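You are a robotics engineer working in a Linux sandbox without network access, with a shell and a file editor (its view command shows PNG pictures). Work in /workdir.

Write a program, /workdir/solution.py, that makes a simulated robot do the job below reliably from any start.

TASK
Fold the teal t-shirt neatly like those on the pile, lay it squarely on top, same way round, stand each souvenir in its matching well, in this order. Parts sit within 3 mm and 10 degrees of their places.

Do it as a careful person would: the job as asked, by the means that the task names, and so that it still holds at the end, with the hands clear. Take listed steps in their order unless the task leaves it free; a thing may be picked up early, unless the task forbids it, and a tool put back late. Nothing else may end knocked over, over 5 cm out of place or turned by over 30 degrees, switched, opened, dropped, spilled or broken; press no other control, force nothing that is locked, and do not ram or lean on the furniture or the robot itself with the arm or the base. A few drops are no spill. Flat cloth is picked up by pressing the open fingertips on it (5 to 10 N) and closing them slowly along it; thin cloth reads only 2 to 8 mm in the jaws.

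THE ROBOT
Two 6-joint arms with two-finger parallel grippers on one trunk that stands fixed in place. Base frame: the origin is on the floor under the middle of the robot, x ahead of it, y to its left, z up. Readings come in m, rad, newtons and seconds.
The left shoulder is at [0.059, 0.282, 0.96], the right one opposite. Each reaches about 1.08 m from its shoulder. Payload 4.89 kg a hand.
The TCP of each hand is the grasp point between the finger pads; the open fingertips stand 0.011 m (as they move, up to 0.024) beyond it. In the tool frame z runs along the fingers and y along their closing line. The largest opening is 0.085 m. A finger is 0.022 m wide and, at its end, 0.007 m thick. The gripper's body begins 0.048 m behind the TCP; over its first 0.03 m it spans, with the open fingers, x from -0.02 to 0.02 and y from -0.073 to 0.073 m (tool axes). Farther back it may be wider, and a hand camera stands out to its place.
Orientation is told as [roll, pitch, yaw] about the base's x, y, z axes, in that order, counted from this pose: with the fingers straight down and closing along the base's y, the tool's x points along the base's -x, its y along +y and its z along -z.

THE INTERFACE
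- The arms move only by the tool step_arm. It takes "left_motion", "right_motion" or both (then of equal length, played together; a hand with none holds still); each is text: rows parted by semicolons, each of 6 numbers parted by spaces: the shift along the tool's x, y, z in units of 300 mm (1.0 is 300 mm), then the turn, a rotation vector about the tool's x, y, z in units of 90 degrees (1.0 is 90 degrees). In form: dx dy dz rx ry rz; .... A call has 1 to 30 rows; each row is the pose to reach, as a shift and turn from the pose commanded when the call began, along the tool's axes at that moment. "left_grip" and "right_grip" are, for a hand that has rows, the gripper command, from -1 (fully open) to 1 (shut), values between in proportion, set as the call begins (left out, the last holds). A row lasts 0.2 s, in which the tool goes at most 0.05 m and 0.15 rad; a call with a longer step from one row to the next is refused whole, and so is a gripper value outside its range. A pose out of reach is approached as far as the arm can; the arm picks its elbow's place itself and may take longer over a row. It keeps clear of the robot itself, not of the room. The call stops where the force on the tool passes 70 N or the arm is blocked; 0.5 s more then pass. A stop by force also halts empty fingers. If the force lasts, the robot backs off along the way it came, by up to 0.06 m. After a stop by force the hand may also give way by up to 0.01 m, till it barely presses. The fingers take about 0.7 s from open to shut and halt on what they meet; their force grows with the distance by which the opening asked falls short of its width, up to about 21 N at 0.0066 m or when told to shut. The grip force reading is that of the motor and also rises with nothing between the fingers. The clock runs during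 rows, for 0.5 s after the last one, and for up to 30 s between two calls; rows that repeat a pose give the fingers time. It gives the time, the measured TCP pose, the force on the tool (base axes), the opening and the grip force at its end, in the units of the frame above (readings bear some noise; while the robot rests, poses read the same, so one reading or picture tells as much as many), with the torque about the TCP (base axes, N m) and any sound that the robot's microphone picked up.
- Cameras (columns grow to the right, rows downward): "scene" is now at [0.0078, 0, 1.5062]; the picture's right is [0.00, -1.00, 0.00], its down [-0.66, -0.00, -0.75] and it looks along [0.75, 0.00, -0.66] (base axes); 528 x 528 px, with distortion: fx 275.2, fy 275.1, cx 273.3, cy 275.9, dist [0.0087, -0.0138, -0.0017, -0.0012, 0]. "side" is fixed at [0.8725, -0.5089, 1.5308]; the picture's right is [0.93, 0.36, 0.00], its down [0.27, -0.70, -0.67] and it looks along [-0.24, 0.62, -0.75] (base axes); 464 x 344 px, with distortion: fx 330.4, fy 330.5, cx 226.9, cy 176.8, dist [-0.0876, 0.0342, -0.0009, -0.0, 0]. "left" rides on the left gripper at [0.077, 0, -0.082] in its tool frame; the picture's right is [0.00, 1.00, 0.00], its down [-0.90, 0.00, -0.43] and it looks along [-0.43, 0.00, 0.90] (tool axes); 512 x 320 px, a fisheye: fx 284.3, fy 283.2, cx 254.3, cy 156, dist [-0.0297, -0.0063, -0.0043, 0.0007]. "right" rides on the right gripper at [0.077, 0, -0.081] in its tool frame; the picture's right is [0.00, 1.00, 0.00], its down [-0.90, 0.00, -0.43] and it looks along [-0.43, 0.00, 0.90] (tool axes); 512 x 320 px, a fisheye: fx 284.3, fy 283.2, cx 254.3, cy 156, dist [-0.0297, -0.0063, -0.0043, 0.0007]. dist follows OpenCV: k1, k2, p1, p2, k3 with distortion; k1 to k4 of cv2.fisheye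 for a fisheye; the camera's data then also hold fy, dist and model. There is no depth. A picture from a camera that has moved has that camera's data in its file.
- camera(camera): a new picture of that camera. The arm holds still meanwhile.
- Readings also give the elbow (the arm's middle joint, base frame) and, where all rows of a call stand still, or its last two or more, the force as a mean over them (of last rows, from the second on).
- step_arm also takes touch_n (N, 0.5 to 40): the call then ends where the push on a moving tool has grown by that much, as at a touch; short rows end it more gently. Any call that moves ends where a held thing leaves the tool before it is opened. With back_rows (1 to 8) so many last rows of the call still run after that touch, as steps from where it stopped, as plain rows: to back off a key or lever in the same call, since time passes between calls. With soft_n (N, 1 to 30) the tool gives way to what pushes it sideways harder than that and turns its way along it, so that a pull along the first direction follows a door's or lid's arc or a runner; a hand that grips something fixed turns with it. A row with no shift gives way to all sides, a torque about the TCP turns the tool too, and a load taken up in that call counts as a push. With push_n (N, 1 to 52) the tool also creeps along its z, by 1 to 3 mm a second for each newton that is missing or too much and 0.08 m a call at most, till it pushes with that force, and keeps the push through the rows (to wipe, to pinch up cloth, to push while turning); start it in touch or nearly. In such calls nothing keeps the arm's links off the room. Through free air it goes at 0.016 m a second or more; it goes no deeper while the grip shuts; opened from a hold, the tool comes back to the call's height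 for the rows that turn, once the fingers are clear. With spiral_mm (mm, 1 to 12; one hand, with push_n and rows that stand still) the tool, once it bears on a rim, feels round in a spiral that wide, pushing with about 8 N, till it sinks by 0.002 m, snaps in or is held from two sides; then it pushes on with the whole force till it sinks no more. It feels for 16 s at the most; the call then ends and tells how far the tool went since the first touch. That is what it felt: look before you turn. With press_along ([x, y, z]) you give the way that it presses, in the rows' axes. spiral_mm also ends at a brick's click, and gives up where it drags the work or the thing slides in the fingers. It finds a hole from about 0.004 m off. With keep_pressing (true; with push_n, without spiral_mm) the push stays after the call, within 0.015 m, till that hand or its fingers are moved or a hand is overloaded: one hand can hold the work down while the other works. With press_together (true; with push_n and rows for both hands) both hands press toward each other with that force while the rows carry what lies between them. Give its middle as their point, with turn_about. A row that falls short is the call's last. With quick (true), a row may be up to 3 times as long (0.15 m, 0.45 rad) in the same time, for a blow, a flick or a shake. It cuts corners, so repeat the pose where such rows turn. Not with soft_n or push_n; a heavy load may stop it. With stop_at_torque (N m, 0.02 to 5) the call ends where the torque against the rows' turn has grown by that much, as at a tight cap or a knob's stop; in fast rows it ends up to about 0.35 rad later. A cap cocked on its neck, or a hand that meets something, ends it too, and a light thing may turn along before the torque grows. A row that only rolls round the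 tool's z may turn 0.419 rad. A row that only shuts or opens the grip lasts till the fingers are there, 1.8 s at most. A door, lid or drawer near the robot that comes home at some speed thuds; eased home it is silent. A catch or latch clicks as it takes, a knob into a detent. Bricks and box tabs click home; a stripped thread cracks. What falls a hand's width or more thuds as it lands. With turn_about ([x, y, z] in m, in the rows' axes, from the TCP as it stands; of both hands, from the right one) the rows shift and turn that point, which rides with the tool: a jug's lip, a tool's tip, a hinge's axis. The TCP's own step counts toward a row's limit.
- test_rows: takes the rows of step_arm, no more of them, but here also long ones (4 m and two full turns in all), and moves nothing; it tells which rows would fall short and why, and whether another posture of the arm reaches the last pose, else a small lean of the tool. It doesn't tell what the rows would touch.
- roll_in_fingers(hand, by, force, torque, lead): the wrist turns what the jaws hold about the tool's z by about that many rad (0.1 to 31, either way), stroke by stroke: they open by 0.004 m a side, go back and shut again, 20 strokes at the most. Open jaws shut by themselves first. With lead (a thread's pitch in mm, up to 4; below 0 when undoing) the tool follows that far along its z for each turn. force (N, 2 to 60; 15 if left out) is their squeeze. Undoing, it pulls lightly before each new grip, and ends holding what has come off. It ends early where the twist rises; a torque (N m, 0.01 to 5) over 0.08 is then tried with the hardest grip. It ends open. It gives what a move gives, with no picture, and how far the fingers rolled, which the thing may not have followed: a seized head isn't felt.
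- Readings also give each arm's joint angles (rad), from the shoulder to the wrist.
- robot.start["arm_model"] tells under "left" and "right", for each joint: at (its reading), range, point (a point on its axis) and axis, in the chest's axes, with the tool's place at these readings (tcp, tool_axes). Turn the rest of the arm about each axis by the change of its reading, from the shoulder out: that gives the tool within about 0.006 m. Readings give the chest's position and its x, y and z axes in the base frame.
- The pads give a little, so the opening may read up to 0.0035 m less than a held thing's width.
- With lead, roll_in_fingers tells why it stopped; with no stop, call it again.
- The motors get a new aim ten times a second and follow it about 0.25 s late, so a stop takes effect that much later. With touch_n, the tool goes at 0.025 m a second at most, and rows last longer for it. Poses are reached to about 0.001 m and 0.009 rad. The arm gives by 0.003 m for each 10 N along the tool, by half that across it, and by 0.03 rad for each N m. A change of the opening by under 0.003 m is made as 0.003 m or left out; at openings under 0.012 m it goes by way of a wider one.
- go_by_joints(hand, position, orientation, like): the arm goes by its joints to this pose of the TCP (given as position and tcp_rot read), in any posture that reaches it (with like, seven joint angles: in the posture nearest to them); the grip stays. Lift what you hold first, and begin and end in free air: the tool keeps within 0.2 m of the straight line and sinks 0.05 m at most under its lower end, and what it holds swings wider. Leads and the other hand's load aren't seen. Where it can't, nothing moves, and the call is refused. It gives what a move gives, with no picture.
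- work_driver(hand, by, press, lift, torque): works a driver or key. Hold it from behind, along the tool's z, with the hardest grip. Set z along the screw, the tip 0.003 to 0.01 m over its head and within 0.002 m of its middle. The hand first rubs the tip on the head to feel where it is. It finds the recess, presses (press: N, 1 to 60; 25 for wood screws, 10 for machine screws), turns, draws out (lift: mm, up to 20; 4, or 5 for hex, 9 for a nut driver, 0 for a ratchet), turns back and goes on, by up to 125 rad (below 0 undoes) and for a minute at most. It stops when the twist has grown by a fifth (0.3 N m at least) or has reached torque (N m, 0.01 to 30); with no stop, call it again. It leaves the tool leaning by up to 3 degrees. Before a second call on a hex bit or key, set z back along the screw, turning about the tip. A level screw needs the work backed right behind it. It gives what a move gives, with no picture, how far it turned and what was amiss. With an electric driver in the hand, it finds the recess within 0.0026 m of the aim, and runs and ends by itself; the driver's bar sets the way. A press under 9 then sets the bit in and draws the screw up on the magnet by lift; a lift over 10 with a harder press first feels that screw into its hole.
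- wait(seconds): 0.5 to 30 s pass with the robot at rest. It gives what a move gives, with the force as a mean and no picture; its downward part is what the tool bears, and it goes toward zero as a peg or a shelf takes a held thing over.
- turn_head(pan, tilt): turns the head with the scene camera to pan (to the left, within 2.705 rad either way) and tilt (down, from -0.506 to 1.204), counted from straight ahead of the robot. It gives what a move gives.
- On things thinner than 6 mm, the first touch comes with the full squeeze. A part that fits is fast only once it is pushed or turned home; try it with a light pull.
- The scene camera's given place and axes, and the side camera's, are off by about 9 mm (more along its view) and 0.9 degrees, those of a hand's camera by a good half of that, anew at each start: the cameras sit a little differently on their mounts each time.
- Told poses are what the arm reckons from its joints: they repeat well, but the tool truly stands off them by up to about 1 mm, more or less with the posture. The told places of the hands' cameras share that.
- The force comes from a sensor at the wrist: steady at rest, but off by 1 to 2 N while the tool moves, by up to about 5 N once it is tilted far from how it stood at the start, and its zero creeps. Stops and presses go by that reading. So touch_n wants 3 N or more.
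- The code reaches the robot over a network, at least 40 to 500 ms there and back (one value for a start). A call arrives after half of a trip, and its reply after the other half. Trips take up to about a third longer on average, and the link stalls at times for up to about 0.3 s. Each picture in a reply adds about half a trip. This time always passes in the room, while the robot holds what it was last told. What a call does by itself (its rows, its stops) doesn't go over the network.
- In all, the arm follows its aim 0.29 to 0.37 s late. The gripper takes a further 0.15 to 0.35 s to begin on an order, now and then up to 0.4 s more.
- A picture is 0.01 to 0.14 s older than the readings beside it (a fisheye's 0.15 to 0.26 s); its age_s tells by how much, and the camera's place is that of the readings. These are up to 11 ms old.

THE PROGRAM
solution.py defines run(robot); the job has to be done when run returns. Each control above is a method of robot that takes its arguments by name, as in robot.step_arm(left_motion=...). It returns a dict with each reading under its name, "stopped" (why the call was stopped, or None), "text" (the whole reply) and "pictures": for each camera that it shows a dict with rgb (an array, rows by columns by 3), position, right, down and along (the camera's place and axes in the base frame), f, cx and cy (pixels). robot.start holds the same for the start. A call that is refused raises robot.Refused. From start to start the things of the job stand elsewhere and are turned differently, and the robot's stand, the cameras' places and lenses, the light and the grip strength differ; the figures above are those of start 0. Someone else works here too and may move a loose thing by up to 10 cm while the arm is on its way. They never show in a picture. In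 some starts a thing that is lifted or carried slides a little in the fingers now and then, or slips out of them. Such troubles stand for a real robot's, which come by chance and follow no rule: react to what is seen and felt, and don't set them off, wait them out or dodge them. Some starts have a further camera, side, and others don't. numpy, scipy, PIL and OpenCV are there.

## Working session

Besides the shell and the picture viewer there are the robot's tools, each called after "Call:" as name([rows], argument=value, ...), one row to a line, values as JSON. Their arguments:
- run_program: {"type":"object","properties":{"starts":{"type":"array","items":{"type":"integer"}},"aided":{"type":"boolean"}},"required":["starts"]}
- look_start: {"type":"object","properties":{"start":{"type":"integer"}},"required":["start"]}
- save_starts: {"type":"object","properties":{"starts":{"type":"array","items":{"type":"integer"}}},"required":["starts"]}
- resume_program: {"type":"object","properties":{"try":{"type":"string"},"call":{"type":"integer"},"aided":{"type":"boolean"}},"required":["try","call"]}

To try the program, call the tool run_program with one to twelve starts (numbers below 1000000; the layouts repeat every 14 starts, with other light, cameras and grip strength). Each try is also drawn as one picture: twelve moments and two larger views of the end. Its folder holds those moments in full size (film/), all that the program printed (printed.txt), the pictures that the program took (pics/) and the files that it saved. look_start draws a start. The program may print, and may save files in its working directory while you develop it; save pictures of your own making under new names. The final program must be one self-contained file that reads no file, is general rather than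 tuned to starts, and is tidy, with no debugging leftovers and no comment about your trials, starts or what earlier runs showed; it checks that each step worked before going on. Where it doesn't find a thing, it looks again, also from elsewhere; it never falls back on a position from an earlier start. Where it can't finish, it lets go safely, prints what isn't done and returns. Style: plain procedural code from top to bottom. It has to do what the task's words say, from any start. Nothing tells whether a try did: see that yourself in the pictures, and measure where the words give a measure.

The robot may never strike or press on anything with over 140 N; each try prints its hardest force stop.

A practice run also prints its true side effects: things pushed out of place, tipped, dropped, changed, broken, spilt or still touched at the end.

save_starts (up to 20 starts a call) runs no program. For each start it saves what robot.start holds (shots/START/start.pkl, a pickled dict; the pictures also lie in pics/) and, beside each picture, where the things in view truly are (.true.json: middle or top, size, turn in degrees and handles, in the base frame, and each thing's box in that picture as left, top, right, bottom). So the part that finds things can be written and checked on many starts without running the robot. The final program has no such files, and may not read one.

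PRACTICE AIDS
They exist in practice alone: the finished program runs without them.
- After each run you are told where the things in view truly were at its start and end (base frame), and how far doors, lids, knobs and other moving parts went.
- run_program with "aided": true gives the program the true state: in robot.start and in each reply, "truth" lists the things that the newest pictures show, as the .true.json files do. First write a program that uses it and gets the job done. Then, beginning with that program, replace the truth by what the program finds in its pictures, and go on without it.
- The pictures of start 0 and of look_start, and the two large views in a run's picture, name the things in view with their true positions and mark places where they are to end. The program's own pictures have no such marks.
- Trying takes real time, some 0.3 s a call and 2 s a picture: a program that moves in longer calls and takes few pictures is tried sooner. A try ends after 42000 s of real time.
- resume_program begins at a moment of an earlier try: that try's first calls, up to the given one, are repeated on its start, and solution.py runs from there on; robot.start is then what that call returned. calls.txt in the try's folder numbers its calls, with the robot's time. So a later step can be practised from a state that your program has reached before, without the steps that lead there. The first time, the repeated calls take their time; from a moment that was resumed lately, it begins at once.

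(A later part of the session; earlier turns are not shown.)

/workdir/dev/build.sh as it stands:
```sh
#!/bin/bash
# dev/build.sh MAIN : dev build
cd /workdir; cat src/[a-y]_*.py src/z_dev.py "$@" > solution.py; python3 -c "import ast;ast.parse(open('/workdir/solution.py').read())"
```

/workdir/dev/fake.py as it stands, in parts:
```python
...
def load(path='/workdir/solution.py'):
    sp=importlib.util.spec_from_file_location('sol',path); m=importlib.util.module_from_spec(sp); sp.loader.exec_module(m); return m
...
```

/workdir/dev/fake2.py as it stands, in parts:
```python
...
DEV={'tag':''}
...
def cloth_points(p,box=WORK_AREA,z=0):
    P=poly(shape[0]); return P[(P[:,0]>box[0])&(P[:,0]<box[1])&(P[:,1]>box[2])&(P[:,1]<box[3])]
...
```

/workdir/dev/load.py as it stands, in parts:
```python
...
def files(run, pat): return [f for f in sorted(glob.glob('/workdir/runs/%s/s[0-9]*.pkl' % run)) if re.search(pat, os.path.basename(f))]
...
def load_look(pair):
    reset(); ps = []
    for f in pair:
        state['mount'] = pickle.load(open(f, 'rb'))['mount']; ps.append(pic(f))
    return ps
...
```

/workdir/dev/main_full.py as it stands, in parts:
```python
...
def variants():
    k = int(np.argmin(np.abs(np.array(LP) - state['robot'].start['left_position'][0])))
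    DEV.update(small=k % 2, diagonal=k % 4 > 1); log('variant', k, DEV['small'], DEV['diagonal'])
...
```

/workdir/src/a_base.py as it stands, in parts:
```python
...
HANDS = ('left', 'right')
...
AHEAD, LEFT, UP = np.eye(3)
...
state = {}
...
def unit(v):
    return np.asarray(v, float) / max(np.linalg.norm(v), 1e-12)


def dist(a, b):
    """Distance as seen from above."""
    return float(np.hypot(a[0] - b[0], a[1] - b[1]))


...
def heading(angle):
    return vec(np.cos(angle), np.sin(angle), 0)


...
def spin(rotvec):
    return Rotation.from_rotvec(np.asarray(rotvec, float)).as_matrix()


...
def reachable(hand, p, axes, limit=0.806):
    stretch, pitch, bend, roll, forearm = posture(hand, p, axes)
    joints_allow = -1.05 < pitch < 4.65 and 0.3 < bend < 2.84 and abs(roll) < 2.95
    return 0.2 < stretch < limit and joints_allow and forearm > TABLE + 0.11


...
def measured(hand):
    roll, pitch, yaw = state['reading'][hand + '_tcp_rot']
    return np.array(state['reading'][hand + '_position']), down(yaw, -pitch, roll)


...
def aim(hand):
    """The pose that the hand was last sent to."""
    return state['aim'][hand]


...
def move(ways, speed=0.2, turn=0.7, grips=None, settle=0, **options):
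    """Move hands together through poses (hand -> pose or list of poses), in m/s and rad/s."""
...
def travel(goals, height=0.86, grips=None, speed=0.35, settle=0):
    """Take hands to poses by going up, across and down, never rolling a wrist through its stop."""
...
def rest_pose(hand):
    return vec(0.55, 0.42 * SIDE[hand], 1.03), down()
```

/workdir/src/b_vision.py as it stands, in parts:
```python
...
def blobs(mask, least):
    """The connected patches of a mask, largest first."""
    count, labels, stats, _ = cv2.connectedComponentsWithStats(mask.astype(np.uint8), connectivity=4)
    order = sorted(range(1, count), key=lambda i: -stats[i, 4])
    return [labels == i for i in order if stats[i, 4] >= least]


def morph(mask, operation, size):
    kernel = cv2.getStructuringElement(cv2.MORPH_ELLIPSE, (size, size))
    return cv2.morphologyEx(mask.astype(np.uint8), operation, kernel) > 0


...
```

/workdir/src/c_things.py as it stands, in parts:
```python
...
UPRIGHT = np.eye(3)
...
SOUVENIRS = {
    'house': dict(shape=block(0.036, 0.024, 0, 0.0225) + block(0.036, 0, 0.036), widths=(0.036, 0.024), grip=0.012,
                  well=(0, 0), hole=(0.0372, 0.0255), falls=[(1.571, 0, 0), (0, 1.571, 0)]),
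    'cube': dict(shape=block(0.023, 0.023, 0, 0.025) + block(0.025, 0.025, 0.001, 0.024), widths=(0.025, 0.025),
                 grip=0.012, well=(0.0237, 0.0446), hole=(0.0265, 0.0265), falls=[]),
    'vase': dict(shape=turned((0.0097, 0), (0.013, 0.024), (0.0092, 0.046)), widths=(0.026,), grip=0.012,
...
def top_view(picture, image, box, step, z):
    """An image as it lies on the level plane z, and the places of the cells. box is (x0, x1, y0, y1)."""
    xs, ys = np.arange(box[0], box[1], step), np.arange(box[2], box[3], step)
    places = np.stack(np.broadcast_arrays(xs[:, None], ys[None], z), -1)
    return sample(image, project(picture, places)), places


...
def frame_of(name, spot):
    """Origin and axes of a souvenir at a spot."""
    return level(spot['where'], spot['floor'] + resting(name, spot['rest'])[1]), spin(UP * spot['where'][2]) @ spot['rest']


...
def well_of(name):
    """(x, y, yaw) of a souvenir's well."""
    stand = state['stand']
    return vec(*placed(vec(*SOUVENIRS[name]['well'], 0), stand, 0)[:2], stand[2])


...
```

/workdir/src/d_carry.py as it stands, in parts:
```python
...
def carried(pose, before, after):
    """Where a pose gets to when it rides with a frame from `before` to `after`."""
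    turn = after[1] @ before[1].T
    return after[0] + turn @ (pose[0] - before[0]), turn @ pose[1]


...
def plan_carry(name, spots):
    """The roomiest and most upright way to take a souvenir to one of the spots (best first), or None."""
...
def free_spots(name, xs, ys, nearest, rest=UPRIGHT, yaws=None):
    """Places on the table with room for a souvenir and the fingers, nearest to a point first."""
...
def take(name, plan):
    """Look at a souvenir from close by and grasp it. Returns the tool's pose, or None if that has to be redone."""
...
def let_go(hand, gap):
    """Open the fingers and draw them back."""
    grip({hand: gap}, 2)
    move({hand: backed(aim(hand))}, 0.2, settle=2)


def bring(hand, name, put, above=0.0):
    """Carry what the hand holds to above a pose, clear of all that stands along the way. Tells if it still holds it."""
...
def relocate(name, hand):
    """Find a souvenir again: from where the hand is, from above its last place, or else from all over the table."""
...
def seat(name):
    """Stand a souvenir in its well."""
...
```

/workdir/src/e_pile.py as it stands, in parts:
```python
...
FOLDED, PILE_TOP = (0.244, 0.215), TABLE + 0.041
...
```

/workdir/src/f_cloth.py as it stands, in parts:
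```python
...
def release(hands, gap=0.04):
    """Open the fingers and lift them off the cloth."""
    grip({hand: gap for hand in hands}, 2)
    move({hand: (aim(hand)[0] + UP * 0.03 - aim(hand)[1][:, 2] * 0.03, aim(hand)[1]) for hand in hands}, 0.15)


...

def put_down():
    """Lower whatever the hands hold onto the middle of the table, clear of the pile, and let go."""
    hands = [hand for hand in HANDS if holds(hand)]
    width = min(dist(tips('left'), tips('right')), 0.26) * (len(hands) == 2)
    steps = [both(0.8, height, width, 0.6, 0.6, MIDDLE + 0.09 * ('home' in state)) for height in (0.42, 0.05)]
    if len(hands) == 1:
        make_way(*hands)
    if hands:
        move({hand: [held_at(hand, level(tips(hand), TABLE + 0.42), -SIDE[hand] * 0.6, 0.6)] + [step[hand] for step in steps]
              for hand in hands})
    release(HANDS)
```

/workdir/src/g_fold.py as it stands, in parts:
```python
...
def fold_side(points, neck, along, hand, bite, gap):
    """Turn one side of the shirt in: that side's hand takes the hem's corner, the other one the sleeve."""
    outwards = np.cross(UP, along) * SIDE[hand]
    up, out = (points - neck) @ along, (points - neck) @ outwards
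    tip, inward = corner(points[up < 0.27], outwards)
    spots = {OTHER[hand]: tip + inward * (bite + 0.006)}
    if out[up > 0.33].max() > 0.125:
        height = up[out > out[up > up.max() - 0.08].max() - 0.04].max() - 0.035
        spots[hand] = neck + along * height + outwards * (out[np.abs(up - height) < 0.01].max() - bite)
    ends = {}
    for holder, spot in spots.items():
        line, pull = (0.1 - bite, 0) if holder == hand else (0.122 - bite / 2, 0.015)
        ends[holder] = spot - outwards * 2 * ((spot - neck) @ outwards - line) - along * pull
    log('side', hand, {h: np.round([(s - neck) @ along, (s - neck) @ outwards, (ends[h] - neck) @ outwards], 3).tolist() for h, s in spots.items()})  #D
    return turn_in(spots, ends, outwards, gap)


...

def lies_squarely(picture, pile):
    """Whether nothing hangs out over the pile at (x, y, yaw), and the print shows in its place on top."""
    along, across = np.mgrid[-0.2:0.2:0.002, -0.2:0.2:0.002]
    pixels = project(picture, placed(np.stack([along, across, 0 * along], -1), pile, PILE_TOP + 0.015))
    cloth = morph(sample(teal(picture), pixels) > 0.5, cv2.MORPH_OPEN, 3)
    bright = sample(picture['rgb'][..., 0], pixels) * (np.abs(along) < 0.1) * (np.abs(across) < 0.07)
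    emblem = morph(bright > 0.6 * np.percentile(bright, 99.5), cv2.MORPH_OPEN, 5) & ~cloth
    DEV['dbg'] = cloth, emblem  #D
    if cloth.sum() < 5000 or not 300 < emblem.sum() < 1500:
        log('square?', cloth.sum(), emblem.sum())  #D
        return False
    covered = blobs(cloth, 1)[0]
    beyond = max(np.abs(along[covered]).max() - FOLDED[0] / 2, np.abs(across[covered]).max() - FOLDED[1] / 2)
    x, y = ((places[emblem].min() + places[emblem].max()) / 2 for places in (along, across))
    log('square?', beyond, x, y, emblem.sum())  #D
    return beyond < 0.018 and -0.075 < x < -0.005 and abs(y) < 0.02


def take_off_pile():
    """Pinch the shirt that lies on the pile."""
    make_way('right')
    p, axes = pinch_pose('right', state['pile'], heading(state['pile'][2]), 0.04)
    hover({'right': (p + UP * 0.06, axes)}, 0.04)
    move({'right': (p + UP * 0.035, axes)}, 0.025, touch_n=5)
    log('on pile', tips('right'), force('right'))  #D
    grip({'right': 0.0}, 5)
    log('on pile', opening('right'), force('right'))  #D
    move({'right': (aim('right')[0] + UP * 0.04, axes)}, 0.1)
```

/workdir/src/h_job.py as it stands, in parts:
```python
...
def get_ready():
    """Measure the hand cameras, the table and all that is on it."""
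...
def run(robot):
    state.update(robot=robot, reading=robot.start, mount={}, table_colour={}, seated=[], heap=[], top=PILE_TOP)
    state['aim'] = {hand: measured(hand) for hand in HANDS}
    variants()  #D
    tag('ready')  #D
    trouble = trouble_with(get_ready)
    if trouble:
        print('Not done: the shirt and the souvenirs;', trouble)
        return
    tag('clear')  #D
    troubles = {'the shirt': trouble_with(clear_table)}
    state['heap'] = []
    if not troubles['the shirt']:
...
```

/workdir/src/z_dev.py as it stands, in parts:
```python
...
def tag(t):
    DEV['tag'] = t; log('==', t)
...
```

View /workdir/v/a.png

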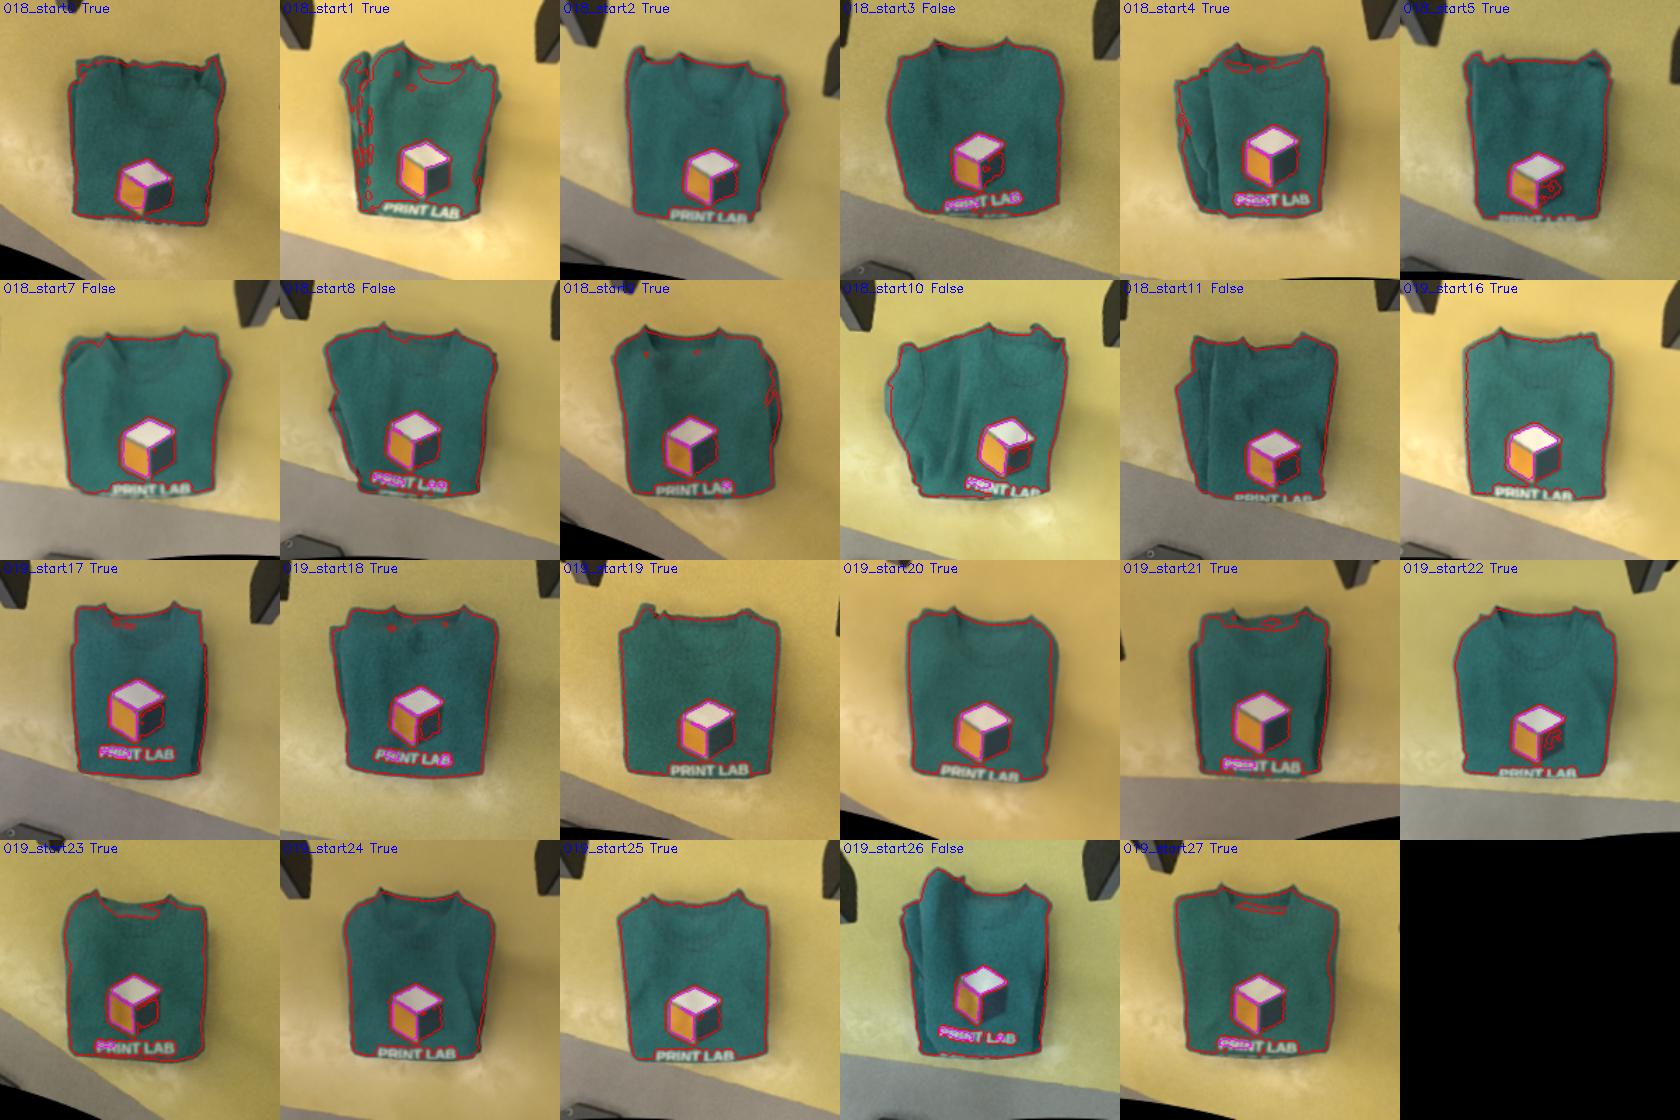

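```bash
cd /workdir && python3 - <<'EOF'
p='src/g_fold.py'; s=open(p).read()
old=s[s.index("def lies_squarely("):s.index("def take_off_pile(")]
new='''def lies_squarely(picture, pile):
    """Whether nothing hangs out over the pile at (x, y, yaw), and the print shows in its place on top."""
    box, z, axes = np.repeat(pile[:2], 2) + (-0.22, 0.22, -0.22, 0.22), PILE_TOP + 0.015, spin(UP * pile[2])[:2, :2]
    beyond = np.abs((cloth_points([picture], box, z)[:, :2] - pile[:2]) @ axes).max(axis=0) - np.array(FOLDED) / 2
    red, places = top_view(picture, picture['rgb'][..., 0], box, 0.002, z)
    places = (places[..., :2] - pile[:2]) @ axes
    red *= (np.abs(places) < (0.1, 0.07)).all(axis=-1)
    for emblem in blobs(morph(red > 0.55 * np.percentile(red, 99.5), cv2.MORPH_OPEN, 5), 250)[:1]:
        along, across = (places[emblem].min(axis=0) + places[emblem].max(axis=0)) / 2
        log('square?', beyond, along, across, emblem.sum())  #D
        return beyond.max() < 0.014 and emblem.sum() < 1500 and -0.07 < along < -0.01 and abs(across) < 0.02
    return False


'''
s=s.replace(old,new)
s=s.replace("(0.1 - bite, 0) if holder == hand else (0.122 - bite / 2, 0.015)","(0.103 - bite, 0) if holder == hand else (0.12 - bite / 2, 0.015)")
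open(p,'w').write(s)
EOF
cat > /tmp/w.py <<'EOF'
exec(open('/workdir/dev/load.py').read()); DEV={}; ims=[]
for d in sorted(glob.glob('/workdir/runs/01[89]_*'),key=lambda d:(d.split('_start')[0],int(d.split('start')[-1]))):
    run=os.path.basename(d); got=[]
    log=lambda *a: got.append(' '.join(str(np.round(x,3)) if not isinstance(x,str) else x for x in a))
    before=[l for l in open(d+'/log.txt').read().split('== lay\n')[0].split('\n') if 'see pile' in l][-1]
    w=np.array(eval(re.search(r'pile (\[.*?\])',before).group(1))); fs=files(run,'result_right')
    if not fs: continue
    p=load_look(fs[:1])[0]; c=lies_squarely(p,w)
    print(run,c,'|',' | '.join(got))
EOF
python3 /tmp/w.py; cat dev/fake2.py; for s in 0 1 2 3 4 5 6 7 8 9 10 11; do head -1 runs/018_start$s/log.txt; done
```

```text
018_start0 True | square? [0.001 0.014] -0.066 -0.006 711
018_start1 True | square? [0.011 0.002] -0.044 -0.007 745
018_start2 False | square? [0.009 0.018] -0.054 -0.016 767
018_start3 False | square? [0.019 0.023] -0.032 0.002 746
018_start4 True | square? [0.012 0.009] -0.024 -0.016 812
018_start5 True | square? [0.002 0.   ] -0.06 0.005 775
018_start7 False | square? [0.006 0.023] -0.042 -0.011 834
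018_start8 False | square? [0.012 0.027] -0.031 0.009 785
018_start9 False | square? [0.008 0.014] -0.039 0.013 765
018_start10 False | square? [0.012 0.024] -0.04 -0.035 778
018_start11 True | square? [-0.003  0.012] -0.057 -0.019 773
019_start16 True | square? [ 0.005 -0.002] -0.049 0.009 796
019_start17 False | square? [ 0.015 -0.01 ] -0.016 0.004 865
019_start18 False | square? [0.01  0.019] -0.024 0.003 740
019_start19 True | square? [0.011 0.006] -0.044 -0.01 768
019_start20 True | square? [ 0.006 -0.003] -0.047 -0.005 793
019_start21 True | square? [ 0.004 -0.007] -0.035 -0.003 871
019_start22 True | square? [0.009 0.014] -0.049 0.002 756
019_start23 True | square? [0.003 0.   ] -0.036 0.009 769
019_start24 True | square? [ 0.005 -0.   ] -0.049 0.006 754
019_start25 True | square? [0.003 0.009] -0.051 0.009 783
019_start26 False | square? [0.036 0.005] -0.021 -0.001 719
019_start27 True | square? [0.01  0.012] -0.036 0.001 751
"""Kinematic stand-in: checks rows and reach of the cloth moves."""
import sys; sys.path.insert(0,'/workdir/dev')
exec(open('/workdir/dev/load.py').read())
exec(open('/workdir/dev/links.py').read())
class Fake:
    class Refused(Exception): pass
    def __init__(s):
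        s.pose={h:rest_pose(h) for h in HANDS}; s.r={'t':0.0,'stopped':None,'text':''}; s.bad=[]
        for h in HANDS: s.r[h+'_grip_width']=0.085; s.r[h+'_gripper_force']=0
        s.sync()
    def sync(s):
        for h in HANDS:
            p,R=s.pose[h]; s.r[h+'_position']=list(p); s.r[h+'_tcp_rot']=list(Rotation.from_matrix(R@FINGERS_DOWN).as_euler('xyz'))
            w=s.r[h+'_grip_width']; low=(p+R[:,2]*tip_depth(w))[2]-0.011*abs(R[2,0])-abs(R[2,1])*(w/2+0.004)
            s.r[h+'_force']=[0,0,max(0,TABLE+0.002-low)*3300]
            if low<TABLE-0.005: s.bad.append((s.r['t'],h,'deep',round(low,4)))
    def step_arm(s,**kw):
        s.r=dict(s.r); way={}
        for h in HANDS:
            if h+'_motion' not in kw: continue
            rows=np.array([[float(x) for x in row.split()] for row in kw[h+'_motion'].split(';')]); n=len(rows); assert n<=30
            p0,R0=last=s.pose[h]; k=3 if kw.get('quick') else 1; way[h]=[]
            for row in rows:
                p=p0+R0@row[:3]*0.3; R=R0@spin(row[3:]*np.pi/2)
                assert np.linalg.norm(p-last[0])<=0.0501*k and angle_between(last[1],R)<=0.1501*k,(h,row)
                last=(p,R); way[h].append(last)
                if not reachable(h,p,R,0.8135): s.bad.append((round(s.r['t'],1),DEV['tag'],h,np.round(p,3).tolist(),np.round(posture(h,p,R),3).tolist()))
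            s.pose[h]=last
            if h+'_grip' in kw: s.r[h+'_grip_width']=max(0.003,(1-kw[h+'_grip'])/2*0.085)
        for i in range(n):
            P={h:(way[h][i] if h in way else s.pose[h]) for h in HANDS}
            H={h:P[h][0]+np.vstack([hand_hull(s.r[h+'_grip_width']),[(x,y,z) for x in(-.04,0,.04) for y in (-.04,0,.04) for z in (-.1,-.14,-.18,-.24)]])@P[h][1].T for h in HANDS}
            d=np.linalg.norm(H['left'][:,None]-H['right'][None],axis=2).min()
            c=clearance(P['left'],P['right'])
            if c[0]<0.05: s.bad.append((round(s.r['t'],1),DEV['tag'],'links',c,i,n))
            if d<0.025: s.bad.append((round(s.r['t'],1),DEV['tag'],'close',round(d,3),i,n,P['left'][0].round(2),P['right'][0].round(2)))
        s.r['t']+=n*0.2+0.7; s.sync(); return s.r
DEV={'tag':''}
def log(*a):
    if a[0] in ('half',): print(a[-1],end=' ')
def tag(t): DEV['tag']=t; print('%.0f'%state['reading']['t'],t,end=' | ')
def views(t): pass
def true_corner(p): pass
def check_reply(*a): pass
def photo(c): return None
def poly(P):
    im=np.zeros((700,700),np.uint8); cv2.fillPoly(im,[np.round((np.array(P)-[0.3,-0.7])/0.002).astype(np.int32)],1)
    return np.c_[np.argwhere(im)[:,::-1]*0.002+[0.3,-0.7],np.zeros(int(im.sum()))]
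shape=[None]
def cloth_points(p,box=WORK_AREA,z=0):
    P=poly(shape[0]); return P[(P[:,0]>box[0])&(P[:,0]<box[1])&(P[:,1]>box[2])&(P[:,1]<box[3])]
_release=release
def release(*a):
    if nxt: shape[0]=nxt.pop(0)
    _release(*a)
def shows_print(*a): return True
def compare(*a): pass
def look_at_pile(): travel({'left': rest_pose('left'), 'right': looking_at('right', level(state['pile'], 0.78), 0.4, aside=0.38)}, 0.95); return state['pile']
DEV['last']=[]
HOMES=[(0.887,-0.507,-0.57),(0.829,-0.613,-0.24),(0.847,-0.614,0.445),(0.781,-0.616,0.15),(0.856,-0.576,0.12),(0.857,-0.638,0.3),(0.834,-0.52,-0.47),(0.75,-0.737,0.17),(0.748,-0.53,0.2),(0.854,-0.491,0.55),(0.873,-0.62,0.21),(0.81,-0.707,0.21),(0.858,-0.604,-0.4),(0.769,-0.628,0.19),(0.92,-0.6,0),(0.9,-0.7,0.4)]
def report(R):
    print(); seen=set()
    for b in R.bad:
        if b[:3] not in seen: print('  ',min([c for c in R.bad if c[:3]==b[:3]],key=lambda c:c[3]))
        seen.add(b[:3])
tuck=0
for near,small,diag in ((0.545,1,0),(0.545,0,1),(0.6,0,0),(0.6,1,1)):
    R=Fake(); state.update(robot=R,reading=R.r,near=near,aim=dict(R.pose)); M=MIDDLE; DEV.update(small=small,diagonal=diag); tip=(0.87,-0.06)
    shape[0]=[tip,(tip[0]+0.1,tip[1]-0.1),(tip[0]-0.1,tip[1]-0.1)]
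    nxt=[[(0.83,0.26),(0.88,0),(0.84,-0.25),(0.72,0)],[(near+.42,0.28),(near+.42,-0.3),(near+0.24,-0.18),(near+0.12,-0.19),(near+0.2,0.1)],[(near+.42,0.15),(near+.42,-0.19),(near+0.07,-0.18),(near+0.07,0.14)]]
    tag('hem'); w=take_hem(1)
    tag('laydown'); lay_face_down(0.31); e=near+.445+0.035
    full=lambda s:[(e,M+s*(.1 if tuck else .16)),(e-.25,M+s*.17),(e-.24,M+s*.22),(e-.33,M+s*.27),(e-.44,M+s*.055),(e-.43,M)]
    done=lambda s:[(e,M+s*.07),(e-.41,M+s*.1),(e-.44,M+s*.055),(e-.43,M)]
    shape[0]=full(1)+full(-1)[::-1]
    nxt=[done(1)+full(-1)[::-1],done(1)+done(-1)[::-1]]
    tag('sides'); F=fold_sides()
    tag('half'); fold_half(*F)
    shape[0]=[(e-.23,M+.1),(e-.23,M-.1),(e-.46,M-.1),(e-.46,M+.1)]
    P=cloth_points(look_at_cloth(0.72)); state['border']=M-0.11; state['top']=PILE_TOP
    state['pile']=vec(*HOMES[0]); state.pop('home',None); tag('fetch'); fetch_pile(); print(state['pile'],end='')
    tag('lay'); lay_on_pile(P); tag('return'); return_pile(); tag('end'); report(R)
_shove=shove_pile
def log(*a):
    if a[0]=='shove': print('g%.0f/%d'%(a[5]*1000,a[7]),end='')
def shove_pile(g): t=time.time(); _shove(g); print('->',state['pile'].round(2),'%.1fs'%(time.time()-t),end=' ')
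for near in eval(sys.argv[1]) if len(sys.argv)>1 else ():
  for H in HOMES:
    R=Fake(); state.update(robot=R,reading=R.r,near=near,aim=dict(R.pose),pile=vec(*H),border=-0.14); state.pop('home',None); print(near,H,end=' ')
    try: fetch_pile(); print('| back',end=' '); return_pile()
    except Setback as e: print(e,end='')
    report(R)
[0.0|0] variant 0 0 True
[0.0|0] variant 1 1 False
[0.0|0] variant 2 0 False
[0.0|0] variant 3 1 True
[0.0|0] variant 4 0 False
[0.0|0] variant 5 1 False
[0.0|0] variant 6 0 True
[0.0|0] variant 7 1 False
[0.0|0] variant 8 0 False
[0.0|0] variant 9 1 True
[0.0|0] variant 10 0 False
[0.0|0] variant 11 1 False
```

```bash
cd /workdir && python3 - <<'EOF'
p='src/h_job.py'; s=open(p).read()
s=s.replace("    put_down()\n    state['top'] = PILE_TOP\n","    put_down()\n").replace("    variants()  #D\n","")
open(p,'w').write(s)
p='src/f_cloth.py'; s=open(p).read()
s=s.replace("""              for hand in hands})
    release(HANDS)
""","""              for hand in hands})
    release(HANDS)
    state['top'] = PILE_TOP
""")
open(p,'w').write(s)
EOF
cat > dev/main_rigid2.py <<'EOF'
LP = [0.5346, 0.6668, 0.5821, 0.556, 0.683, 0.5193, 0.5957, 0.5092, 0.6646, 0.629, 0.5397, 0.6048]
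def run(robot):
    state.update(robot=robot, reading=robot.start, mount={}, table_colour={}, seated=[], heap=[], top=PILE_TOP)
    state['aim'] = {hand: measured(hand) for hand in HANDS}
    try: job(int(np.argmin(np.abs(np.array(LP) - robot.start['left_position'][0]))))
    except Exception as e:
        log(traceback.format_exc()); print('FAILED', repr(e))
_insert, _set_down, _doubt = insert, set_down, vase_doubt
def job(k):
    global set_down, vase_doubt
    tag('ready'); get_ready()
    rng = np.random.default_rng(k)
    name = 'vase'
    tag('topple')
    spots = free_spots(name, np.arange(state['near'] + 0.08, 0.85, 0.03), np.arange(0.05, 0.36, 0.03), (rng.uniform(0.65, 0.85), rng.uniform(0.1, 0.36)), UPRIGHT, [rng.uniform(-3, 3)])
    plan = plan_carry(name, spots); pick = plan and take(name, plan)
    if pick:
        put = carried(pick, frame_of(name, state[name]), frame_of(name, plan['spot'])); hand = plan['hand']
        bring(hand, name, put)
        for a in rng.permutation([0.85, -0.85]):
            P = (put[0] + UP * 0.012, put[1] @ spin(LEFT * a))
            if reachable(hand, *P): break
        move({hand: P}, 0.15); let_go(hand, 0.06); relocate(name, hand)
    def wrong(picture, patch, spot):
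        d = _doubt(picture, patch, spot)
        if abs(spot['rest'][2, 2]) > 0.9 or DEV.get('stood'): return d
        origin, axes = frame_of('vase', spot); view = unit(picture['position'] - origin - axes[:, 2] * 0.023)
        return 0.0007 - d if abs(axes[:, 2] @ view) < 0.45 else d
    if k % 4 == 0: vase_doubt = wrong
    def shifted(hand, put):
        if DEV['tag'] == 'seat-pawn' and DEV.get('shift', 1) and dist(put[0], well_of('pawn')) < 0.03 and k % 2:
            DEV['shift'] = 0; put[0][:] += put[1] @ heading(k // 2 * np.pi / 3) * [0.0022, 0.0022, 0]
            above = _set_down(hand, put)
            if k % 4 == 3 and above > 0.003:
                move({hand: (aim(hand)[0] - UP * 0.002, aim(hand)[1])}, 0.02)
                move({hand: (aim(hand)[0] - UP * 0.003 - put[1] @ heading(k // 2 * np.pi / 3) * [0.007, 0.007, 0], aim(hand)[1])}, 0.02); return 0.0
            return above
        return _set_down(hand, put)
    set_down = shifted
    _compare = compare
    def compare2(n):
        _compare(n)
        if n == 'vase' and state['vase']['rest'][2, 2] < -0.9: DEV['stood'] = True
    globals()['compare'] = compare2
    for name in SOUVENIRS:
        tag('seat-' + name)
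        try: seat(name)
        except Setback as e: print(e); log(e)
    travel({h: rest_pose(h) for h in HANDS}, 0.9)
    print('seated', state['seated'], state['reading']['t'])
EOF
dev/build.sh dev/main_rigid2.py && python3 -c "import solution"
```

```text
(no output)
```

```bash
cd /workdir && ls && wc -l src/*.py solution.py && cat dev/build.sh && cat dev/main_rigid2.py && ls runs | tail -5
```

```text
dev
old
pics
runs
shots
solution.py
src
start0
v
   228 src/a_base.py
   175 src/b_vision.py
   236 src/c_things.py
   412 src/d_carry.py
   110 src/e_pile.py
   261 src/f_cloth.py
   232 src/g_fold.py
   103 src/h_job.py
    49 src/z_dev.py
  1856 solution.py
  3662 total
#!/bin/bash
# dev/build.sh MAIN : dev build
cd /workdir; cat src/[a-y]_*.py src/z_dev.py "$@" > solution.py; python3 -c "import ast;ast.parse(open('/workdir/solution.py').read())"
LP = [0.5346, 0.6668, 0.5821, 0.556, 0.683, 0.5193, 0.5957, 0.5092, 0.6646, 0.629, 0.5397, 0.6048]
def run(robot):
    state.update(robot=robot, reading=robot.start, mount={}, table_colour={}, seated=[], heap=[], top=PILE_TOP)
    state['aim'] = {hand: measured(hand) for hand in HANDS}
    try: job(int(np.argmin(np.abs(np.array(LP) - robot.start['left_position'][0]))))
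    except Exception as e:
        log(traceback.format_exc()); print('FAILED', repr(e))
_insert, _set_down, _doubt = insert, set_down, vase_doubt
def job(k):
    global set_down, vase_doubt
    tag('ready'); get_ready()
    rng = np.random.default_rng(k)
    name = 'vase'
    tag('topple')
    spots = free_spots(name, np.arange(state['near'] + 0.08, 0.85, 0.03), np.arange(0.05, 0.36, 0.03), (rng.uniform(0.65, 0.85), rng.uniform(0.1, 0.36)), UPRIGHT, [rng.uniform(-3, 3)])
    plan = plan_carry(name, spots); pick = plan and take(name, plan)
    if pick:
        put = carried(pick, frame_of(name, state[name]), frame_of(name, plan['spot'])); hand = plan['hand']
        bring(hand, name, put)
        for a in rng.permutation([0.85, -0.85]):
            P = (put[0] + UP * 0.012, put[1] @ spin(LEFT * a))
            if reachable(hand, *P): break
        move({hand: P}, 0.15); let_go(hand, 0.06); relocate(name, hand)
    def wrong(picture, patch, spot):
        d = _doubt(picture, patch, spot)
        if abs(spot['rest'][2, 2]) > 0.9 or DEV.get('stood'): return d
        origin, axes = frame_of('vase', spot); view = unit(picture['position'] - origin - axes[:, 2] * 0.023)
        return 0.0007 - d if abs(axes[:, 2] @ view) < 0.45 else d
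    if k % 4 == 0: vase_doubt = wrong
    def shifted(hand, put):
        if DEV['tag'] == 'seat-pawn' and DEV.get('shift', 1) and dist(put[0], well_of('pawn')) < 0.03 and k % 2:
            DEV['shift'] = 0; put[0][:] += put[1] @ heading(k // 2 * np.pi / 3) * [0.0022, 0.0022, 0]
            above = _set_down(hand, put)
            if k % 4 == 3 and above > 0.003:
                move({hand: (aim(hand)[0] - UP * 0.002, aim(hand)[1])}, 0.02)
                move({hand: (aim(hand)[0] - UP * 0.003 - put[1] @ heading(k // 2 * np.pi / 3) * [0.007, 0.007, 0], aim(hand)[1])}, 0.02); return 0.0
            return above
        return _set_down(hand, put)
    set_down = shifted
    _compare = compare
    def compare2(n):
        _compare(n)
        if n == 'vase' and state['vase']['rest'][2, 2] < -0.9: DEV['stood'] = True
    globals()['compare'] = compare2
    for name in SOUVENIRS:
        tag('seat-' + name)
        try: seat(name)
        except Setback as e: print(e); log(e)
    travel({h: rest_pose(h) for h in HANDS}, 0.9)
    print('seated', state['seated'], state['reading']['t'])
019_start23
019_start24
019_start25
019_start26
019_start27
```

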